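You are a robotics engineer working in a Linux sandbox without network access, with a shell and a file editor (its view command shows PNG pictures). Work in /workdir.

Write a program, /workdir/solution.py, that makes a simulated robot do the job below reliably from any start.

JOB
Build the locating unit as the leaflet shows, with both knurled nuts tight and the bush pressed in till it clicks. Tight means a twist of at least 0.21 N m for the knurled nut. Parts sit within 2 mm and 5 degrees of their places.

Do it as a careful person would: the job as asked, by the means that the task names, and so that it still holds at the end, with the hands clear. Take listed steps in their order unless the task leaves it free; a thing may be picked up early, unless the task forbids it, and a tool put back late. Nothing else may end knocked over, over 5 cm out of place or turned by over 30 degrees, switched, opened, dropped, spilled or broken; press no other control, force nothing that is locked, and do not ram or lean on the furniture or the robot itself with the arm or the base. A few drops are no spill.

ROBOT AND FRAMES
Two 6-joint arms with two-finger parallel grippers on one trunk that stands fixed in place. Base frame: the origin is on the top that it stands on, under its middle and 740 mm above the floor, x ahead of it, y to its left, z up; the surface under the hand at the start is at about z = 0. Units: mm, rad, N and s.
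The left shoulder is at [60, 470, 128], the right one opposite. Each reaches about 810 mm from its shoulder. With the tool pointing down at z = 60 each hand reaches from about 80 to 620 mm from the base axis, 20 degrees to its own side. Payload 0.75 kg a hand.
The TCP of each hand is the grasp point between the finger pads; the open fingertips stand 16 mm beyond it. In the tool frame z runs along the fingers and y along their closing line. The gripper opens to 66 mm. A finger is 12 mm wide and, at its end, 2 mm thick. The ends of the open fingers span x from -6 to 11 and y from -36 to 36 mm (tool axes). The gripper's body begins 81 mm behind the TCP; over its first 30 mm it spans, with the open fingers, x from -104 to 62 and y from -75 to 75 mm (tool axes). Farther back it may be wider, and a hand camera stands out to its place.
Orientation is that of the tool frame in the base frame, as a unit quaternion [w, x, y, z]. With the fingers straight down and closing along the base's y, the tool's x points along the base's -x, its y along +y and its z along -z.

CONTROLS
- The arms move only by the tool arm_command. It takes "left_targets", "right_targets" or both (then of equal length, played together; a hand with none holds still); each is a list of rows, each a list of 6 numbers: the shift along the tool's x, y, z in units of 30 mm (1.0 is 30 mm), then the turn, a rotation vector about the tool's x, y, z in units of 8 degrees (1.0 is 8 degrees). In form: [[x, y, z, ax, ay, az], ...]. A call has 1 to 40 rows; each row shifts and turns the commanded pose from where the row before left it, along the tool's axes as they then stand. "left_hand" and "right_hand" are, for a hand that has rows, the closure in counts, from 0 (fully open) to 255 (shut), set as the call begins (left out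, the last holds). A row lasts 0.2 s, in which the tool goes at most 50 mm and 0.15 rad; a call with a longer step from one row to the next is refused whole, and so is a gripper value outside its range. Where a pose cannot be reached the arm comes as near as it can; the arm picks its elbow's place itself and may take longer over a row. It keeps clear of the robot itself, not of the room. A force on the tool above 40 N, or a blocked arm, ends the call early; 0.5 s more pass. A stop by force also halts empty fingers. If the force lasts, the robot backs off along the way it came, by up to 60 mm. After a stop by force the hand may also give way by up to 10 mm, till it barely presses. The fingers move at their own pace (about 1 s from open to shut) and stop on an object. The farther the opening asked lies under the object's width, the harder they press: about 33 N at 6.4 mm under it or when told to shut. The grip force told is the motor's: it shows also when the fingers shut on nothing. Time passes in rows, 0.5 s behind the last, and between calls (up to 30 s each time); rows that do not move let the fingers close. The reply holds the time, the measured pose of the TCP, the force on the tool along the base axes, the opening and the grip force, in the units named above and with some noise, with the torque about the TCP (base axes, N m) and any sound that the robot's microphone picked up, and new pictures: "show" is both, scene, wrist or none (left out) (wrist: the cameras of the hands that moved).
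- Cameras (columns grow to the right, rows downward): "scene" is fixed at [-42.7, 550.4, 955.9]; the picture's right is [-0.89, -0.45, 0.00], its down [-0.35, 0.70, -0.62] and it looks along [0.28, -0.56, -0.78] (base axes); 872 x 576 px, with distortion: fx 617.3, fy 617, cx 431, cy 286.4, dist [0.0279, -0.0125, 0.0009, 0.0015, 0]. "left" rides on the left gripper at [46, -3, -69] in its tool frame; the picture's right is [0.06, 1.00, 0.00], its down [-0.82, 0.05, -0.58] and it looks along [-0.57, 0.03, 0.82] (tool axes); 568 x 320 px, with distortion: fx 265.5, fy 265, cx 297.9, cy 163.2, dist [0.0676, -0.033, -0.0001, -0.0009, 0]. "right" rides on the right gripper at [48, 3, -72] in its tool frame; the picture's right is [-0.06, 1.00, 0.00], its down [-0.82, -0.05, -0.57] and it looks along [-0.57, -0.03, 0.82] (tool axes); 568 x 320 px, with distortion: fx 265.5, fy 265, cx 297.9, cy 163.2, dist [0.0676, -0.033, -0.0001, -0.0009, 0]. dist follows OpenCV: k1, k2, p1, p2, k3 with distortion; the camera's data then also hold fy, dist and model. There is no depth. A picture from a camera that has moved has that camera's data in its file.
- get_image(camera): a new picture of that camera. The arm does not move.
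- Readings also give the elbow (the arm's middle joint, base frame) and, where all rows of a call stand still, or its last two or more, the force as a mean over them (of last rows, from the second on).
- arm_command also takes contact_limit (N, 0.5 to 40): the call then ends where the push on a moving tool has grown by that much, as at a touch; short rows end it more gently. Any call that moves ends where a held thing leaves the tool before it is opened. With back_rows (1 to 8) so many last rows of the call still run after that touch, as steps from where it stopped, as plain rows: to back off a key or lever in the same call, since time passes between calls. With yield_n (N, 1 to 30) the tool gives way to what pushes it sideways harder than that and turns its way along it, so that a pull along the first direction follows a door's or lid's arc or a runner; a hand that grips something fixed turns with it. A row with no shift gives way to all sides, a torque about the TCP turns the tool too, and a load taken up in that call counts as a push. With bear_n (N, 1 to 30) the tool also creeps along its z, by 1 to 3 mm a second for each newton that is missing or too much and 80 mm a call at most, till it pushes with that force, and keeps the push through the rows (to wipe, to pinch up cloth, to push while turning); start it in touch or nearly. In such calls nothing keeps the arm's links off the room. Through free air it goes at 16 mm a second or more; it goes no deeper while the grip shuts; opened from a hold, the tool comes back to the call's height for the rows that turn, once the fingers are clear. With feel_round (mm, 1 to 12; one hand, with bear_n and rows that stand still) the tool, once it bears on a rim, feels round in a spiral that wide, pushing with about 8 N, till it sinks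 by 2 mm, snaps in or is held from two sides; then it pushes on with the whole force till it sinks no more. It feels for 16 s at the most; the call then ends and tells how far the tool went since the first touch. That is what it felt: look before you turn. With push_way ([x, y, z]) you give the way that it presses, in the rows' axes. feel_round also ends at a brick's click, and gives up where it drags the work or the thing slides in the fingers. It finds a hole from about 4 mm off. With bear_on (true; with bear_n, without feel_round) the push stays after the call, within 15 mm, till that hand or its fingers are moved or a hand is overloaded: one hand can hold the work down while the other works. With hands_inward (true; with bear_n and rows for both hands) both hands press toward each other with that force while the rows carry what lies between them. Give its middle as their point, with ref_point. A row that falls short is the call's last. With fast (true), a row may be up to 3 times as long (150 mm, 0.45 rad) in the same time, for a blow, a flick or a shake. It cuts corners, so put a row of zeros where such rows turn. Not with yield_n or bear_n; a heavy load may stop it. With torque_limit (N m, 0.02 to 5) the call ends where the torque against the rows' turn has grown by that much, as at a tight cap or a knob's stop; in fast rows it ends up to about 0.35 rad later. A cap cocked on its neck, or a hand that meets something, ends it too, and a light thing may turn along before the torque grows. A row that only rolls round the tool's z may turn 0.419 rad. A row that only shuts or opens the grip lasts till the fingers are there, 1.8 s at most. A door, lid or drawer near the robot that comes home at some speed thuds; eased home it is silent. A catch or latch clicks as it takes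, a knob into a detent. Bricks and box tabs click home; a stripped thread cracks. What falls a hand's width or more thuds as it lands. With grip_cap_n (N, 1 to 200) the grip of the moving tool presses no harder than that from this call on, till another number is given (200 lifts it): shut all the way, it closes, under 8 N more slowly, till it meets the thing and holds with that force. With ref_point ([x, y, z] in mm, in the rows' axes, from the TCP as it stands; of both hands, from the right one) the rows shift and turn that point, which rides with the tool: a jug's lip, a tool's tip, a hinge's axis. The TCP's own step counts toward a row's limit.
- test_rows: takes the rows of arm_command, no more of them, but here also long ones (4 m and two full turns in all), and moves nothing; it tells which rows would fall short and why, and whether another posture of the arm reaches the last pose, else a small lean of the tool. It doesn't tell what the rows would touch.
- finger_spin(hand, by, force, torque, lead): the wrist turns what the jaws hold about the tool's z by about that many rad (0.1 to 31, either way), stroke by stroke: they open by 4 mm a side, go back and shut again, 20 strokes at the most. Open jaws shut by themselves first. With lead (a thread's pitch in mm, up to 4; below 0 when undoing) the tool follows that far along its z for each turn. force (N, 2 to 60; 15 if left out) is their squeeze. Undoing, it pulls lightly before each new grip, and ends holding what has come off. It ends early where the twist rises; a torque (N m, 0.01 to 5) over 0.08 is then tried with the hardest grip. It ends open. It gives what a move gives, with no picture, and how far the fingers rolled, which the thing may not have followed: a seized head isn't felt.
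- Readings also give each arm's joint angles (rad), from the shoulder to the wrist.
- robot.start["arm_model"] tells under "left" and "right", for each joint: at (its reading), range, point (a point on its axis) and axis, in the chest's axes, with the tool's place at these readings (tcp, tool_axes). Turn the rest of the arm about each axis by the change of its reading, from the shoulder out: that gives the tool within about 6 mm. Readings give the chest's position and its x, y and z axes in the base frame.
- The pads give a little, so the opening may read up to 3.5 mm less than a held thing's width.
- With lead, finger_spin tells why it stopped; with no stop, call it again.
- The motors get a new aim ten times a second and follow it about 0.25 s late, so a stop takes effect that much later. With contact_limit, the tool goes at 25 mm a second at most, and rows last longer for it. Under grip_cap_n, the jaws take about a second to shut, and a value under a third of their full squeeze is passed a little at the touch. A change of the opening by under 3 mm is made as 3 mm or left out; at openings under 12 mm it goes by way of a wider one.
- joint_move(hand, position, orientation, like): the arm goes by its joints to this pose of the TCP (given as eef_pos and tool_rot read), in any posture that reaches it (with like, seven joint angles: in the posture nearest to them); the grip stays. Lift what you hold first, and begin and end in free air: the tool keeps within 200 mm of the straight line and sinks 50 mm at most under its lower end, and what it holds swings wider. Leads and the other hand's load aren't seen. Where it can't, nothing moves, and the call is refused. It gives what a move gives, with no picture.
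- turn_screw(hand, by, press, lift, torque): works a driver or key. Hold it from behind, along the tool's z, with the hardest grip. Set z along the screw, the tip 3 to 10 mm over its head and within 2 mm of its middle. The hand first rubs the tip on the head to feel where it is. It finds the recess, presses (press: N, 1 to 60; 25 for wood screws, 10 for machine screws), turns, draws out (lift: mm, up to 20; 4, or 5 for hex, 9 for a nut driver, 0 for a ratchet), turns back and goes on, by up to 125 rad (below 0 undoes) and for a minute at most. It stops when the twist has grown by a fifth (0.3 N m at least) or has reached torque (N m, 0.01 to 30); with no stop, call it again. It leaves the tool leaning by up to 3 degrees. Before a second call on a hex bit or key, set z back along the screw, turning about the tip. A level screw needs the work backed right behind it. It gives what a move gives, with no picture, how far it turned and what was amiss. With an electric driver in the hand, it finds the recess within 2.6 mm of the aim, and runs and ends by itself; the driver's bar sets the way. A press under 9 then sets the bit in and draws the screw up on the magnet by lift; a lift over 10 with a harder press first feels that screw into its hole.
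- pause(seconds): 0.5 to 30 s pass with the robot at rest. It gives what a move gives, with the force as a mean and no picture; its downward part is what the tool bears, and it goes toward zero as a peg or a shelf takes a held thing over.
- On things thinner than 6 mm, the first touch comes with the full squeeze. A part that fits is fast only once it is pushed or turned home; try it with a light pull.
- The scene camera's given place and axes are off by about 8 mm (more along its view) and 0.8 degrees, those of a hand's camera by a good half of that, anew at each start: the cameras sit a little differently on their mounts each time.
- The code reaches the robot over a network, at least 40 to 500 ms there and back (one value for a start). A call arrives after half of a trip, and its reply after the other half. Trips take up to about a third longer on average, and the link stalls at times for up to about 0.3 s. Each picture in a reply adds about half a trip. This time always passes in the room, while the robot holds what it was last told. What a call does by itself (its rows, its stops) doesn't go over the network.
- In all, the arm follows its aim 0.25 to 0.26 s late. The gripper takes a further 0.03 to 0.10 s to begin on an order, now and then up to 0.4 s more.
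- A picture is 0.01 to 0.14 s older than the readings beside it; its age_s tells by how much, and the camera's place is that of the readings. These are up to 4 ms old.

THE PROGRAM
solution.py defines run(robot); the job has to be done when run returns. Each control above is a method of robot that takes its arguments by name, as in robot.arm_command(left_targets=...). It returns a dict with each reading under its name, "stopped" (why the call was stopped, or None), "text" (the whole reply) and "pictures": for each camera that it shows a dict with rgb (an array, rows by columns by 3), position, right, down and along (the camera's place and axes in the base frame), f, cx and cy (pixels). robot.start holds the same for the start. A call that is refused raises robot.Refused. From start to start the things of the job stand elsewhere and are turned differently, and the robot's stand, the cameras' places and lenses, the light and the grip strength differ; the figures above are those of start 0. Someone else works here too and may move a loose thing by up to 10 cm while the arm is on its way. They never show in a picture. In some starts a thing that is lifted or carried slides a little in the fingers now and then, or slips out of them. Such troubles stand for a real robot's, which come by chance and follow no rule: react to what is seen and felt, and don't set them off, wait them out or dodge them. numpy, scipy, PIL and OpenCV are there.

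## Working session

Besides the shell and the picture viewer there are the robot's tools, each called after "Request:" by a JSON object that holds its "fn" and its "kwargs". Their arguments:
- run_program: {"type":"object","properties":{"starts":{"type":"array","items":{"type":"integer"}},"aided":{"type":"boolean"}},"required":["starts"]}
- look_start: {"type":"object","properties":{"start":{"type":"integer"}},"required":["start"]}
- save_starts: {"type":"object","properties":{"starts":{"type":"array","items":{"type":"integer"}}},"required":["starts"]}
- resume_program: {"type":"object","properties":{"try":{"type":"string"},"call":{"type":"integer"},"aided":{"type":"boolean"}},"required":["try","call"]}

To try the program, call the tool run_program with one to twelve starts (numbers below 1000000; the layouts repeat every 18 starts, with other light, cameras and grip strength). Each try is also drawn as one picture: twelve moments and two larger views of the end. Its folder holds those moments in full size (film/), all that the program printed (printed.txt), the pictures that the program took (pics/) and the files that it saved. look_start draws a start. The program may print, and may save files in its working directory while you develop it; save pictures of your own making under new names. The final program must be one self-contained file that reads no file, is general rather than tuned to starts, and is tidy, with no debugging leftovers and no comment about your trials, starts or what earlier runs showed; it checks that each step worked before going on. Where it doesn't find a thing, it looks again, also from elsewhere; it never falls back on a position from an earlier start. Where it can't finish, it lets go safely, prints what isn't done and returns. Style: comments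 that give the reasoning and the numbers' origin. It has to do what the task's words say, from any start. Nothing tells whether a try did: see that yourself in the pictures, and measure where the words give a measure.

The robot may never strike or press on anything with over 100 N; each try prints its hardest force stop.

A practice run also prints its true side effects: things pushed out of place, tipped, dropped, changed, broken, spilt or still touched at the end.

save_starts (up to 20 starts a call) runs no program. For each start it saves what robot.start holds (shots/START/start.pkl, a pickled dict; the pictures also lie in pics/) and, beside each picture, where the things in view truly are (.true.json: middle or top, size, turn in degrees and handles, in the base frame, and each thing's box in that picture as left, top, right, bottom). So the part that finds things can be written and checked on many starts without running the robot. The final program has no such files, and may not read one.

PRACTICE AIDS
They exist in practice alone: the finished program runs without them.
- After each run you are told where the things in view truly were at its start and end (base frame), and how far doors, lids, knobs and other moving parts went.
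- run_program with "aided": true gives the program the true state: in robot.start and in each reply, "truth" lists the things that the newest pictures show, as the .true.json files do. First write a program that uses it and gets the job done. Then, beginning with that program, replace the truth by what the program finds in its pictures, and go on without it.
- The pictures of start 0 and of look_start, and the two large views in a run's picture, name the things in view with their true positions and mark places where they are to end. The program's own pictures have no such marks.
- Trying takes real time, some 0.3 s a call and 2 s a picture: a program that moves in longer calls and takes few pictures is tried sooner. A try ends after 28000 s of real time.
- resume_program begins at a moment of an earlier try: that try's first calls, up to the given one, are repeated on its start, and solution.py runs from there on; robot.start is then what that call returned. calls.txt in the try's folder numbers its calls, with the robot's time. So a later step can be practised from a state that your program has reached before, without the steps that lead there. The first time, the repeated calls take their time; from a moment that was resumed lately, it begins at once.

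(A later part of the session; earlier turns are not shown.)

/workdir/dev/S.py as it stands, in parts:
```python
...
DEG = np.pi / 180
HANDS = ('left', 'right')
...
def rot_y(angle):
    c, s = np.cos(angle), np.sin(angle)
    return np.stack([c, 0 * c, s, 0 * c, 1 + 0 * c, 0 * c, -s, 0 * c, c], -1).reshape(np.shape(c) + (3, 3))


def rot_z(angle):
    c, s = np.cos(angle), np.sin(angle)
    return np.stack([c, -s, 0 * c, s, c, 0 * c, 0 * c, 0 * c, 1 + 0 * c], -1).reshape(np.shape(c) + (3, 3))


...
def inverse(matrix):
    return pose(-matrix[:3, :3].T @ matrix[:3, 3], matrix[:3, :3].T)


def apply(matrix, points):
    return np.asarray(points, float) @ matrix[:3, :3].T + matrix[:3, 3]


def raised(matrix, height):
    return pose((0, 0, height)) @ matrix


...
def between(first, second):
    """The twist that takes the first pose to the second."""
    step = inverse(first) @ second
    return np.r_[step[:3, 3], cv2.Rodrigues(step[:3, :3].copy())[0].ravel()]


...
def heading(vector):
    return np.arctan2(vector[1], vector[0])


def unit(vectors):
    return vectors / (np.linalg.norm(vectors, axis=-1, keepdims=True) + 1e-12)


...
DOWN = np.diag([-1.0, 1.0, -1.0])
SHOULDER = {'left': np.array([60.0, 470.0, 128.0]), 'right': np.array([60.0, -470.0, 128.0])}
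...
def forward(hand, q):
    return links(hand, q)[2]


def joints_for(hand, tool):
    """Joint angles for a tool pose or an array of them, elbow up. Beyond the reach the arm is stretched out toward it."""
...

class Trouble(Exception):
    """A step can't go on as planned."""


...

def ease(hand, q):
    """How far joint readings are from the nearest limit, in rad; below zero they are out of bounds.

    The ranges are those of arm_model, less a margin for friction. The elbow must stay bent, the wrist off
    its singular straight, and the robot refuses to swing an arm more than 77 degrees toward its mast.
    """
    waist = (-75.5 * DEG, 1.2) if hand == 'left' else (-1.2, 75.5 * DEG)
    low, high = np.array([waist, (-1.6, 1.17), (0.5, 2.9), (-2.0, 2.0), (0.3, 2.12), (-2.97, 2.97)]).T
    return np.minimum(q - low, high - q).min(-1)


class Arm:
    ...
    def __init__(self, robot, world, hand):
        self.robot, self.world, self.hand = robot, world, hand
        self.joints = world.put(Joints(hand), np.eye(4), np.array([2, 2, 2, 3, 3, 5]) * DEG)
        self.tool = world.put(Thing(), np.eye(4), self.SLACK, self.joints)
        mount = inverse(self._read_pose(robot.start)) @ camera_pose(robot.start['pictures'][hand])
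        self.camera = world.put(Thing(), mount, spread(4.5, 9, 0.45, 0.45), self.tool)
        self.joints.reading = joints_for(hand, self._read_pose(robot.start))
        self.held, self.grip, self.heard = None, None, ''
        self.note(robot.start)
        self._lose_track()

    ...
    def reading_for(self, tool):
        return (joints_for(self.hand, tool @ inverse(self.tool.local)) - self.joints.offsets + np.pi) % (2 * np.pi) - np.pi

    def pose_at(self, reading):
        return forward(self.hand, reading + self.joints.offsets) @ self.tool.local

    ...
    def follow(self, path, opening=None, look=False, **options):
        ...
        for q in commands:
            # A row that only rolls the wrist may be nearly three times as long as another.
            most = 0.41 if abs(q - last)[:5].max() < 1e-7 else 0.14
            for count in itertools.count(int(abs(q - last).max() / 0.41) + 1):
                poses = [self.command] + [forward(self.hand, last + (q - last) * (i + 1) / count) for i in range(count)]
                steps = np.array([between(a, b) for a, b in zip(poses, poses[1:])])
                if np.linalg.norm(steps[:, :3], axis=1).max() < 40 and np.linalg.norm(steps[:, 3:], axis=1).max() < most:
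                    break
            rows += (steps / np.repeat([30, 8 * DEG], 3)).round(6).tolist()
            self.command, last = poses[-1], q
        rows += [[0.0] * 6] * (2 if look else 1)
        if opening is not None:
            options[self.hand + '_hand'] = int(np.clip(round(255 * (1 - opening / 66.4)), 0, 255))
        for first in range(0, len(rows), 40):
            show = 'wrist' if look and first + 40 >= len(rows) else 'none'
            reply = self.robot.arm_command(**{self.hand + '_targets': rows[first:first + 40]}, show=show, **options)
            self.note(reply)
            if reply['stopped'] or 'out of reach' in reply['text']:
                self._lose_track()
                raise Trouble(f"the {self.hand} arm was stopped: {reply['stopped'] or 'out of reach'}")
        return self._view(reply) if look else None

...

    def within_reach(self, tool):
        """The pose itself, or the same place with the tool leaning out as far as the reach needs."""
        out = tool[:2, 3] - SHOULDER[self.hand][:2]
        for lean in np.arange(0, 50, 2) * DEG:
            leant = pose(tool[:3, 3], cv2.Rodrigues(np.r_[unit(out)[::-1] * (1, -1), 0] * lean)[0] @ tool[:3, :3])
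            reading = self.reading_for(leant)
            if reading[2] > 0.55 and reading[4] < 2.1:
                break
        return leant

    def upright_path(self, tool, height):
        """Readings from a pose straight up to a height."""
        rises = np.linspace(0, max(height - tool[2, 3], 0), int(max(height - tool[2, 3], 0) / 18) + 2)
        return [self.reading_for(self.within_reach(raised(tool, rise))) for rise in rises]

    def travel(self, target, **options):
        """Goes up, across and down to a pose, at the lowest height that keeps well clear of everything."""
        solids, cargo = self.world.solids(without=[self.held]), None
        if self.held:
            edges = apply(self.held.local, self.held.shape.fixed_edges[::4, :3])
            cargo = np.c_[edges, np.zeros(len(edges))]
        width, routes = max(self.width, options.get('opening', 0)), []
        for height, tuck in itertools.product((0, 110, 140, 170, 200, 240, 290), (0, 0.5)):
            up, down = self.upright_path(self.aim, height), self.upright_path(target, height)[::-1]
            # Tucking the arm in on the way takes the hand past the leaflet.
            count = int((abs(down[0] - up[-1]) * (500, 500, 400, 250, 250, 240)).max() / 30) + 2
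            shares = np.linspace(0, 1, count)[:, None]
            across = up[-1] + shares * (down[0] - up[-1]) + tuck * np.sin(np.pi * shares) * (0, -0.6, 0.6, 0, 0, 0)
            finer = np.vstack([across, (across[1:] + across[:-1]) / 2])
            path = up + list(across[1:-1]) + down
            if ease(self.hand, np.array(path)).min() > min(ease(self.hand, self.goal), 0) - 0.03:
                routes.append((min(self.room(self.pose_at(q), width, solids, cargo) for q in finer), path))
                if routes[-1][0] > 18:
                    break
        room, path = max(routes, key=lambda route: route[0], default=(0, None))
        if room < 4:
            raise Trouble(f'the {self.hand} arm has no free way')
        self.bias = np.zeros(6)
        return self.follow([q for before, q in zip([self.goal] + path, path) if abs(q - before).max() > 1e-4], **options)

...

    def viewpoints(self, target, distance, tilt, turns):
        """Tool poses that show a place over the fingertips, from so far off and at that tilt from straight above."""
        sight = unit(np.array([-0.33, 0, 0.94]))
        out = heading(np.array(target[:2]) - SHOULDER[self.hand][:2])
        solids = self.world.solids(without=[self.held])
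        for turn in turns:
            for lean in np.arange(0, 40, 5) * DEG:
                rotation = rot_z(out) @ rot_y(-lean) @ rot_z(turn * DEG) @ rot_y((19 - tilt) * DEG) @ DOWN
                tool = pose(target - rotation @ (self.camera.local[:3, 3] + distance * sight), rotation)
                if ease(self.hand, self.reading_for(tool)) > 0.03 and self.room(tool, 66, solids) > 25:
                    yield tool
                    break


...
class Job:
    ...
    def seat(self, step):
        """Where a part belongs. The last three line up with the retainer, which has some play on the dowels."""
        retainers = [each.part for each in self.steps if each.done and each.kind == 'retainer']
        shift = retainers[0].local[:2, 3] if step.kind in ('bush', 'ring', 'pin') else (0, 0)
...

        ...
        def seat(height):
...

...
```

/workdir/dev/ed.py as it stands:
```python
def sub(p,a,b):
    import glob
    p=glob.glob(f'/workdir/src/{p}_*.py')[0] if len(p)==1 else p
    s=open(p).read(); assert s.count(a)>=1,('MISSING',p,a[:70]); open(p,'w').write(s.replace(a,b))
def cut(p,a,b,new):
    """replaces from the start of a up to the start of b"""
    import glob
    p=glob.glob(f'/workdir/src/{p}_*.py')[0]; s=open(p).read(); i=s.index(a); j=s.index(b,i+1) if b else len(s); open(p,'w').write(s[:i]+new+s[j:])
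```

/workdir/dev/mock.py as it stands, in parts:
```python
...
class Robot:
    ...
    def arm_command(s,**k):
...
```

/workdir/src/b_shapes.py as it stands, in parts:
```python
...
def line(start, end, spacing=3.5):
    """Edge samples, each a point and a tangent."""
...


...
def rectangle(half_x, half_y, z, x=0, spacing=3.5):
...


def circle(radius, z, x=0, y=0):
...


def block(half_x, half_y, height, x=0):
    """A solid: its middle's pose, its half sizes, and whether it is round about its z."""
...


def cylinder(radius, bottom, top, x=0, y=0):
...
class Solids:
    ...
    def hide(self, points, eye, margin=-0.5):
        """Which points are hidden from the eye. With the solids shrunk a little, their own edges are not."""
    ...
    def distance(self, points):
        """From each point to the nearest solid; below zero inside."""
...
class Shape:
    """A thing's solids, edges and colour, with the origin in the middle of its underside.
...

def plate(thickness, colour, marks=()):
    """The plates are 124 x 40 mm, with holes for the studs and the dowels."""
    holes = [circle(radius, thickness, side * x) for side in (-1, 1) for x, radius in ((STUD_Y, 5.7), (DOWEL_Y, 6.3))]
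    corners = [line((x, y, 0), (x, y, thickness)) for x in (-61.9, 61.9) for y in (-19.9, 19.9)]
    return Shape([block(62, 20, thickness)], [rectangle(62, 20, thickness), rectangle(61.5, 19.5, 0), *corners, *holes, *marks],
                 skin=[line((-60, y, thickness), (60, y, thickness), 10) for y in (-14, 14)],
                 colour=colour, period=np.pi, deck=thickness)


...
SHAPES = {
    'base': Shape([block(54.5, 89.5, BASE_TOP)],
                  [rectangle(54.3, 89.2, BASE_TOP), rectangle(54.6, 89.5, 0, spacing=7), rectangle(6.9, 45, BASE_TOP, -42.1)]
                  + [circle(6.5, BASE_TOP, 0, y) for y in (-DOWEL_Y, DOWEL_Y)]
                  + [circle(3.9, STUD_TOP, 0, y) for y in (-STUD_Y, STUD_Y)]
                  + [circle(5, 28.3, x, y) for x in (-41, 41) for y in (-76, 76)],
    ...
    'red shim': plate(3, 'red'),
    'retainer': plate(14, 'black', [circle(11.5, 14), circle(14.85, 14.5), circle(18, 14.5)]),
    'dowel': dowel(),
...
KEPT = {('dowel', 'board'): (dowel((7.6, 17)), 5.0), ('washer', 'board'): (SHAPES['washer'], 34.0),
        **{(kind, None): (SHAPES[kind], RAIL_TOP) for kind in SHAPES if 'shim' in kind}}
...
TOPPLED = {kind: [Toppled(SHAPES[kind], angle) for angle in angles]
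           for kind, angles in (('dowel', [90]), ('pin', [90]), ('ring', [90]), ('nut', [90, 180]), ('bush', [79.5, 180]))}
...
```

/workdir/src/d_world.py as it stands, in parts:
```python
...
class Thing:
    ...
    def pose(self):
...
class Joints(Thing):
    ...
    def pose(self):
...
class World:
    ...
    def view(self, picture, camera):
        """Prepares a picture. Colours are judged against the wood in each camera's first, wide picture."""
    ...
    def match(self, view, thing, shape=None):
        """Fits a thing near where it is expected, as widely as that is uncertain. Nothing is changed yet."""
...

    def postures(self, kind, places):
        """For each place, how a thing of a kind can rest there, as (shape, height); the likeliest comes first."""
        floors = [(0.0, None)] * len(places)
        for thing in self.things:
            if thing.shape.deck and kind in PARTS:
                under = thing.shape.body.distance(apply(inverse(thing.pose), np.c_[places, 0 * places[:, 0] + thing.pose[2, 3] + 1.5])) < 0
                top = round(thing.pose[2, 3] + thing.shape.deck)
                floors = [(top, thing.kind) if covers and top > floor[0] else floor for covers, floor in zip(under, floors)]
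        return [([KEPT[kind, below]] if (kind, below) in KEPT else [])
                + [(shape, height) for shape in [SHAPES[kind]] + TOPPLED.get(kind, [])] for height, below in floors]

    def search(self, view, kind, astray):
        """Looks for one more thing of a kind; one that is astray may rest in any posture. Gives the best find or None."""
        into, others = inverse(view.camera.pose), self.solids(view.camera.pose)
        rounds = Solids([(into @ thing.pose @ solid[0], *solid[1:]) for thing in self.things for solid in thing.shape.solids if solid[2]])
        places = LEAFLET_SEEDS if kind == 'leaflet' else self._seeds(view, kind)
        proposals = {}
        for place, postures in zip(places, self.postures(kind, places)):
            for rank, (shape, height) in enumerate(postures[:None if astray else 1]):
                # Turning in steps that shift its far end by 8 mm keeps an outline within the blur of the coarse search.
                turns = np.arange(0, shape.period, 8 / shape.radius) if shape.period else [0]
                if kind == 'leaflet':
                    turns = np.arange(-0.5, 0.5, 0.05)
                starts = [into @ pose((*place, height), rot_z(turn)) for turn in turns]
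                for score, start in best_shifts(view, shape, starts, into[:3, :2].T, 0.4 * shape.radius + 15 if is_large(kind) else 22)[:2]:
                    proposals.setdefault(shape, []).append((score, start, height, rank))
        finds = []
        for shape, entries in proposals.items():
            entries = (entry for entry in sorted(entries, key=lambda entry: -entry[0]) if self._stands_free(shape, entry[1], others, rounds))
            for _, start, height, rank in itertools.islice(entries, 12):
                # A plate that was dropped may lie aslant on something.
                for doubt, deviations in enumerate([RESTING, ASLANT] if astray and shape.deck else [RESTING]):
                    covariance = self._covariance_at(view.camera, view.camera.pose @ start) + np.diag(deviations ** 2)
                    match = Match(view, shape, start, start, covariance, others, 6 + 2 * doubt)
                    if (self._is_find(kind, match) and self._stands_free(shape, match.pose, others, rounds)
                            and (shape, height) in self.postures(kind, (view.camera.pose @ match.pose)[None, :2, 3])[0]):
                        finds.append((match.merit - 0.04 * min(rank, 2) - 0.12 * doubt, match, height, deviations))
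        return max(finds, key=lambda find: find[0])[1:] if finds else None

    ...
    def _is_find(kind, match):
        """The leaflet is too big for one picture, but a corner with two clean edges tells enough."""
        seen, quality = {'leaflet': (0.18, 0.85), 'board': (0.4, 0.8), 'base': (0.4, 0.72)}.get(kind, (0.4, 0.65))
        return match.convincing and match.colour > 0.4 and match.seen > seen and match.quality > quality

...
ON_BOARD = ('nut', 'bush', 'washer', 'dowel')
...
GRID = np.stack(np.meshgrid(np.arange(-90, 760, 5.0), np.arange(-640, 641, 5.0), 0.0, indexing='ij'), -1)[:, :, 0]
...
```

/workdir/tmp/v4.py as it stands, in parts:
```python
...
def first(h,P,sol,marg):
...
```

```bash
cd /workdir; export OMP_NUM_THREADS=1 OPENBLAS_NUM_THREADS=1; export PYTHONPATH=$PYTHONPATH:/workdir/dev; cat > tmp/e3.py <<'E'
from ed import *
sub('d','''    def postures(self, kind, places):
        """For each place, how a thing of a kind can rest there, as (shape, height); the likeliest comes first."""''','''    def postures(self, kind, places, astray):
        """For each place, how a thing can rest there, as (shape, height): as it is kept, or in any way if it is astray."""''')
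cut('d',"        return [([KEPT[kind, below]]","        into, others = inverse(view.camera.pose), self.solids(view.camera.pose)\n        rounds",'''        every = [([KEPT[kind, below]] if (kind, below) in KEPT else [])
                 + [(shape, height) for shape in [SHAPES[kind]] + TOPPLED.get(kind, [])] for height, below in floors]
        home = 'board' if kind in ON_BOARD else None
        return every if astray else [postures[:below == home] for postures, (_, below) in zip(every, floors)]

    def search(self, view, kind, astray):
        """Looks for one more thing of a kind. Gives the best find, as enter takes it, or None."""
''')
sub('d',"""self.postures(kind, places)):
            for rank, (shape, height) in enumerate(postures[:None if astray else 1]):""","""self.postures(kind, places, astray)):
            for rank, (shape, height) in enumerate(postures):""")
sub('d',"[None, :2, 3])[0]","[None, :2, 3], astray)[0]")
sub('d',"""        return match.convincing and match.colour > 0.4 and match.seen > seen and match.quality > quality""","""        rims = 0.62 if kind == 'dowel' else 0.5    # any two lines side by side pass for its flanks
        return match.convincing and match.colour > 0.4 and match.seen > seen and match.quality > quality and match.rims > rims""")
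sub('b',"def plate(thickness, colour, marks=()):","def plate(thickness, colour, marks=(), bosses=()):")
sub('b',"""    return Shape([block(62, 20, thickness)], [rectangle(62, 20, thickness), rectangle(61.5, 19.5, 0), *corners, *holes, *marks],
                 skin=[line((-60, y, thickness), (60, y, thickness), 10) for y in (-14, 14)],
                 colour=colour, period=np.pi, deck=thickness)""","""    edges = [rectangle(62, 20, thickness), rectangle(61.5, 19.5, 0), *corners, *holes, *marks]
    skin = [line((-60, y, thickness), (60, y, thickness), 10) for y in (-14, 14)]
    return Shape([block(62, 20, thickness), *bosses], edges, skin=skin, colour=colour, period=np.pi, deck=thickness)""")
sub('b',"circle(18, 14.5)]),","circle(18, 14.5)], [cylinder(17.5, 10, 14)]),")

# ---- arm
sub('e',"(0.5, 2.9)","(0.55, 2.9)")
sub('e',"""        self.held, self.grip, self.heard = None, None, ''
""","""        self.held, self.grip, self.heard = None, None, ''
        self.tried = []    # tool poses that have failed in the present step
""")
sub('e',"""            reply = self.robot.arm_command(**{self.hand + '_targets': rows[first:first + 40]}, show=show, **options)
""","""            try:
                reply = self.robot.arm_command(**{self.hand + '_targets': rows[first:first + 40]}, show=show, **options)
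            except self.robot.Refused as refusal:
                reply = dict(self.reply, stopped=str(refusal))
""")
sub('e',"rows += (steps / np.repeat([30, 8 * DEG], 3)).round(6).tolist()","rows += (steps / ROW).round(6).tolist()")
sub('e',"""class Trouble(Exception):
    \"\"\"A step can't go on as planned.\"\"\"
""","""ROW = np.repeat([30, 8 * DEG], 3)    # the units of arm_command's rows


class Trouble(Exception):
    \"\"\"A step can't go on as planned, but may be tried again.\"\"\"


class Stuck(Exception):
    \"\"\"The job can't be finished.\"\"\"
""")
cut('e',"    def within_reach","    def upright_path",'''    def near_turret(self, tool):
        """The robot refuses no pose farther than this from the arm's foot; that was mapped with test_rows."""
        return np.linalg.norm(tool[:2, 3] - SHOULDER[self.hand][:2]) < 225 and tool[2, 3] < 135

    def admits(self, tool):
        """Whether the robot lets the hand come down to a pose, with 6 mm to spare toward the turret."""
        if not self.near_turret(tool):
            return True
        nearer = pose(6 * unit((SHOULDER[self.hand] - tool[:3, 3]) * (1, 1, 0))) @ tool
        over, *down = (self.reading_for(raised(nearer, up)) for up in (130, 45, -3))
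        poses = [forward(self.hand, q) for q in [*np.linspace(joints_for(self.hand, self.command), over, 6), *down]]
        rows = [(between(a, b) / ROW).round(6).tolist() for a, b in zip(poses, poses[1:])]
        try:
            return 'fall short' not in self.robot.test_rows(**{self.hand + '_targets': rows})['text']
        except self.robot.Refused:
            return False

    def within_reach(self, tool):
        """The pose itself, or the same place with the tool leaning out as far as keeps the elbow bent."""
        out = tool[:2, 3] - SHOULDER[self.hand][:2]
        for lean in np.arange(0, 50, 2) * DEG:
            leant = pose(tool[:3, 3], cv2.Rodrigues(np.r_[unit(out)[::-1] * (1, -1), 0] * lean)[0] @ tool[:3, :3])
            reading = self.reading_for(leant)
            if reading[2] > BENT - 0.08 and reading[4] < 2.1:
                break
        return leant

''')
sub('e',"""def ease(hand, q):""","""# With the elbow straighter than this, the joints' friction alone reads as 30 N and nears the robot's force stop.
BENT = 0.78


def ease(hand, q):""")
sub('e',"""            if ease(self.hand, np.array(path)).min() > min(ease(self.hand, self.goal), 0) - 0.03:
                routes.append((min(self.room(self.pose_at(q), width, solids, cargo) for q in finer), path))
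""","""            tools = [self.pose_at(q) for q in finer]
            if ease(self.hand, np.array(path)).min() > min(ease(self.hand, self.goal), 0) - 0.03 and not any(map(self.near_turret, tools)):
                routes.append((min(self.room(tool, width, solids, cargo) for tool in tools), path))
""")
cut('e',"    def viewpoints",None,'''    def viewpoints(self, target, distance, tilt, turn, leeway=40):
        """Tool poses that show a place over the fingertips, the best first.

        They keep near a distance, a tilt from straight above and a turn of the hand, the last within its leeway.
        """
        options = np.array(list(itertools.product(range(-leeway, leeway + 1, 20), (0, 12, 24), range(-30, 36, 5), (0, 35, 70))))
        turns, tilts, leans, farther = options[np.argsort(abs(options) @ (1 / 40, 1 / 10, 1 / 15, 1 / 30), kind='stable')].T
        out = heading(np.array(target[:2]) - SHOULDER[self.hand][:2])
        # The line of sight that passes over the fingertips lies 19 degrees off the tool's axis.
        rotations = rot_z(out) @ rot_y(-leans * DEG) @ rot_z((turn + turns) * DEG) @ rot_y((19 - tilt - tilts) * DEG) @ DOWN
        ahead = self.camera.local[:3, 3] + np.outer(distance + farther, rot_y(-19 * DEG)[:, 2])
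        tools = pose(target - np.einsum('nij,nj->ni', rotations, ahead), rotations)
        readings, solids = self.reading_for(tools), self.world.solids(without=[self.held])
        return (tool for tool in tools[(ease(self.hand, readings) > 0.03) & (readings[:, 2] > BENT)]
                if not self.near_turret(tool) and self.room(tool, 66, solids) > 25)


''')
E
python tmp/e3.py
cat > src/f_plan.py <<'E'
# ---------------------------------------------------------------------------------------------- choosing a grasp

# For each part: the width that the fingers close on, the height on the part where they touch, and how far
# their tips reach past that point.
GRIPS = {
    'dowel': (12, 55, 8), 'riser': (40, 23, 8), 'blue shim': (40, 2.5, 4), 'red shim': (40, 1.5, 4),
    'retainer': (40, 8, 5), 'washer': (26, 2, 4), 'nut': (30, 13, 9.5), 'bush': (28, 15.5, 3.5),
    'ring': (34, 7, 4.5), 'pin': (22.6, 46, 8),
}
# The same for a part that lies on its side, where the top would stop the fingertips, and for one upside down.
SIDE_GRIPS = {**GRIPS, 'dowel': (12, 53, 3), 'pin': (22.6, 46, 7), 'nut': (30, 13.5, 6)}
FLIPPED_GRIPS = {'nut': (30, 12, 6), 'bush': (22.6, 6, 4)}
STROKE = 2.8    # a nut is spun by rolling the wrist from minus this to plus this
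LEANS = np.arange(-90, 91, 5) * DEG
RELAY = 4.5    # setting a part down on the way costs as much as leaning by 35 degrees at both ends
PLAY = 16    # the fingers open this much wider than a part, where there is room


class Grip:
    """How a part is pinched: with so much play for the open fingers, and a plate so far off its middle."""

    def __init__(self, kind, upness=1.0, play=PLAY, shift=0):
        flipped = upness < -0.5
        self.kind, (self.width, height, past) = kind, (GRIPS if upness > 0.5 else FLIPPED_GRIPS if flipped else SIDE_GRIPS)[kind]
        self.opening, self.pinch = self.width + play, pose((shift, 0, height), DOWN if flipped else np.eye(3))
        self.cost = (PLAY - play) / 5 + abs(shift) / 20
        # The pads' middle is 2 mm off the tool's axis, but a nut has to lie on that axis to be spun.
        self.reach = pose((0 if kind == 'nut' else -2, 0, past - 16))

    def tool(self, lean):
        """The tool's pose in the part's frame. It leans about the closing line; below 0 its camera is on top."""
        return self.pinch @ pose(rotation=rot_y(-lean) @ DOWN) @ self.reach


def grips_for(part):
    """Shims are light enough to be taken by an end; their shifts keep the fingers off the rails."""
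    shifts = (0, 15, -15, 49, -49) if 'shim' in part.kind else (0, 20, -20) if part.shape.deck else (0,)
    grips = [Grip(part.kind, part.shape.own[2, 2], play, shift) for shift in shifts for play in (PLAY, 9)]
    return sorted(grips, key=lambda grip: grip.cost)


class Holds:
    """The ways in which an arm can hold a part at a pose and lift it by rise: a table of costs by lean and turn.

    The fingers need so much room when the part is raised by clear. With a roll, the wrist should be near it.
    """

    def __init__(self, arm, grip, where, solids, rise=45, clear=5, least_room=3, roll=None):
        self.arm, self.grip, self.where, self.solids = arm, grip, where, solids
        self.rise, self.clear, self.least_room, self.roll = rise, clear, least_room, roll
        self.turns, self.known = np.arange(0, 2 * np.pi, SHAPES[grip.kind].period or 10 * DEG), {}

    @cached_property
    def tools(self):
        return self.where @ pose(rotation=rot_z(self.turns)) @ self.grip.tool(LEANS)[:, None]

    @cached_property
    def costs(self):
        low, high = (self.arm.reading_for(raised(self.tools, up)) for up in (0, self.rise))
        margin = np.minimum(ease(self.arm.hand, low), ease(self.arm.hand, high))
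        tilt = np.arccos(np.clip(-self.tools[..., 2, 2], -1, 1)) / DEG
        # Leaning with the camera low gives a flat view, which tells least about where things are.
        costs = tilt / np.where(self.tools[..., 2, 0] < 0, 15, 30) + 0.5 * abs(low[..., 3])
        costs += 4 * np.maximum(0, 0.25 - margin) + 5 * np.maximum(0, BENT + 0.1 - high[..., 2])
        costs += 0.1 * abs(low[..., 5]) if self.roll is None else abs(low[..., 5] - self.roll) + np.where(LEANS, np.inf, 0)[:, None]
        for tool in self.arm.tried:
            # The trace is over 2.75 for orientations within 29 degrees of each other.
            alike = (self.tools[..., :3, :3] * tool[:3, :3]).sum((-1, -2)) > 2.75
            costs += 1.5 * alike * (np.linalg.norm(self.tools[..., :3, 3] - tool[:3, 3], axis=-1) < 12)
        return np.where((margin > 0) & (abs(self.tools[..., 2, 1]) < 0.15) & (tilt < 66), costs, np.inf)

    @cached_property
    def bounds(self):
        return self.costs.min(1)

    def best(self, index):
        """(cost, turn) of the best hold at one lean, now with the room around the hand and the camera's view."""
        if index not in self.known:
            rims = SHAPES[self.grip.kind].fixed_edges[:, :3]
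            foot, best = apply(raised(self.where, self.rise - 15), rims[rims[:, 2] < rims[:, 2].min() + 1]), (np.inf, None)
            for k in np.argsort(self.costs[index]):
                cost, tool = self.costs[index, k], self.tools[index, k]
                if cost >= best[0]:
                    break
                room = self.arm.room(raised(tool, self.clear), self.grip.opening, self.solids)
                if room > self.least_room and self.arm.admits(tool):
                    # The part's foot should be in sight as it enters or leaves its seat.
                    hidden = self.solids.hide(foot, apply(raised(tool, self.rise - 15), self.arm.camera.local[:3, 3]))
                    best = min(best, (cost + max(0, 10 - room) / 4 + 2 * hidden.mean(), self.turns[k]))
            self.known[index] = best
        return self.known[index]


class Plan:
    """Carries a part to a place in one grasp: the lean, and the turn about the part's axis at both ends."""

    def __init__(self, cost=np.inf, arm=None, grip=None, place=None, lean=0.0, take_turn=0.0, put_turn=0.0):
        self.cost, self.arm, self.grip, self.place = cost, arm, grip, place
        self.lean, self.take_turn, self.put_turn = lean, take_turn, put_turn


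def carry(takes, puts, extra, best):
    """The cheapest plan, given each arm's holds at the start and at the place, an extra cost and a plan to beat."""
    for take, put in zip(takes, puts):
        if extra >= best.cost or extra + take.bounds.min() >= best.cost:
            continue
        for index in np.argsort(take.bounds + put.bounds):
            if extra + take.bounds[index] + put.bounds[index] >= best.cost:
                break
            cost = extra + put.best(index)[0]
            if cost + take.bounds[index] < best.cost and cost + take.best(index)[0] < best.cost:
                best = Plan(cost + take.best(index)[0], take.arm, take.grip, put.where, LEANS[index], take.best(index)[1], put.best(index)[1])
    return best


def free_spots(world, part, near):
    """Places on the bare top with room for a part and the fingers around it, the nearest and roomiest first."""
    spots = GRID[::5, ::5].reshape(-1, 3)
    bare = 5 * cv2.distanceTransform(cv2.medianBlur(world.bare.astype(np.uint8), 3), cv2.DIST_L2, 3)[::5, ::5].ravel().clip(0, 99)
    free = np.minimum(world.solids(without=[part]).distance(spots + (0, 0, 5)), bare + 8) - part.shape.radius
    off_turrets = np.min([np.linalg.norm((spots - SHOULDER[hand])[:, :2], axis=1) for hand in HANDS], axis=0) > 250
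    order = np.argsort(np.linalg.norm(spots - near, axis=1) - 2 * np.minimum(free, 60))
    return spots[order][(off_turrets & (free > 28))[order]]


def plan_for(world, arms, part, place, depth):
    """The best way to a seat that lies so deep under its entry. It may lead to a spot where a hand takes it on."""
    solids, roll, best = world.solids(without=[part]), -STROKE if part.kind == 'nut' else None, Plan()

    def holds(grip, where):
        return [Holds(arm, grip, where, solids) for arm in arms]

    def seats(grip):
        return [Holds(arm, grip, place, solids, depth + 19, np.clip(depth - 5, 5, 9), 2, roll) for arm in arms]

    takes = {grip: holds(grip, part.pose @ part.shape.own) for grip in grips_for(part)}
    for grip, take in takes.items():
        best = carry(take, seats(grip), grip.cost, best)
    spots, again = free_spots(world, part, place[:3, 3])[:80], [Grip(part.kind, play=play) for play in (PLAY, 9)]
    ends = {grip: seats(grip) for grip in again}
    for spot in spots:
        halt, onward = pose(spot, place[:3, :3]), Plan(best.cost - RELAY - 0.7)
        for grip, end in ends.items():
            onward = carry(holds(grip, halt), end, grip.cost, onward)
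        for grip, take in takes.items() if onward.arm else ():
            best = carry(take, holds(grip, halt), grip.cost + RELAY + onward.cost, best)
    # What can't be set upright in one grasp is first laid on its side, across the arm's reach.
    if not best.arm and isinstance(part.shape, Toppled):
        for spot, (grip, take), turn in itertools.product(spots[:30], takes.items(), (90, -90, 180)):
            for index, arm in enumerate(arms):
                halt = pose(spot, rot_z(heading(spot - SHOULDER[arm.hand]) + turn * DEG)) @ TOPPLED[part.kind][0].own
                best = carry([take[index]], [Holds(arm, grip, halt, solids)], grip.cost, best)
    return best


E
```

```text
(no output)
```

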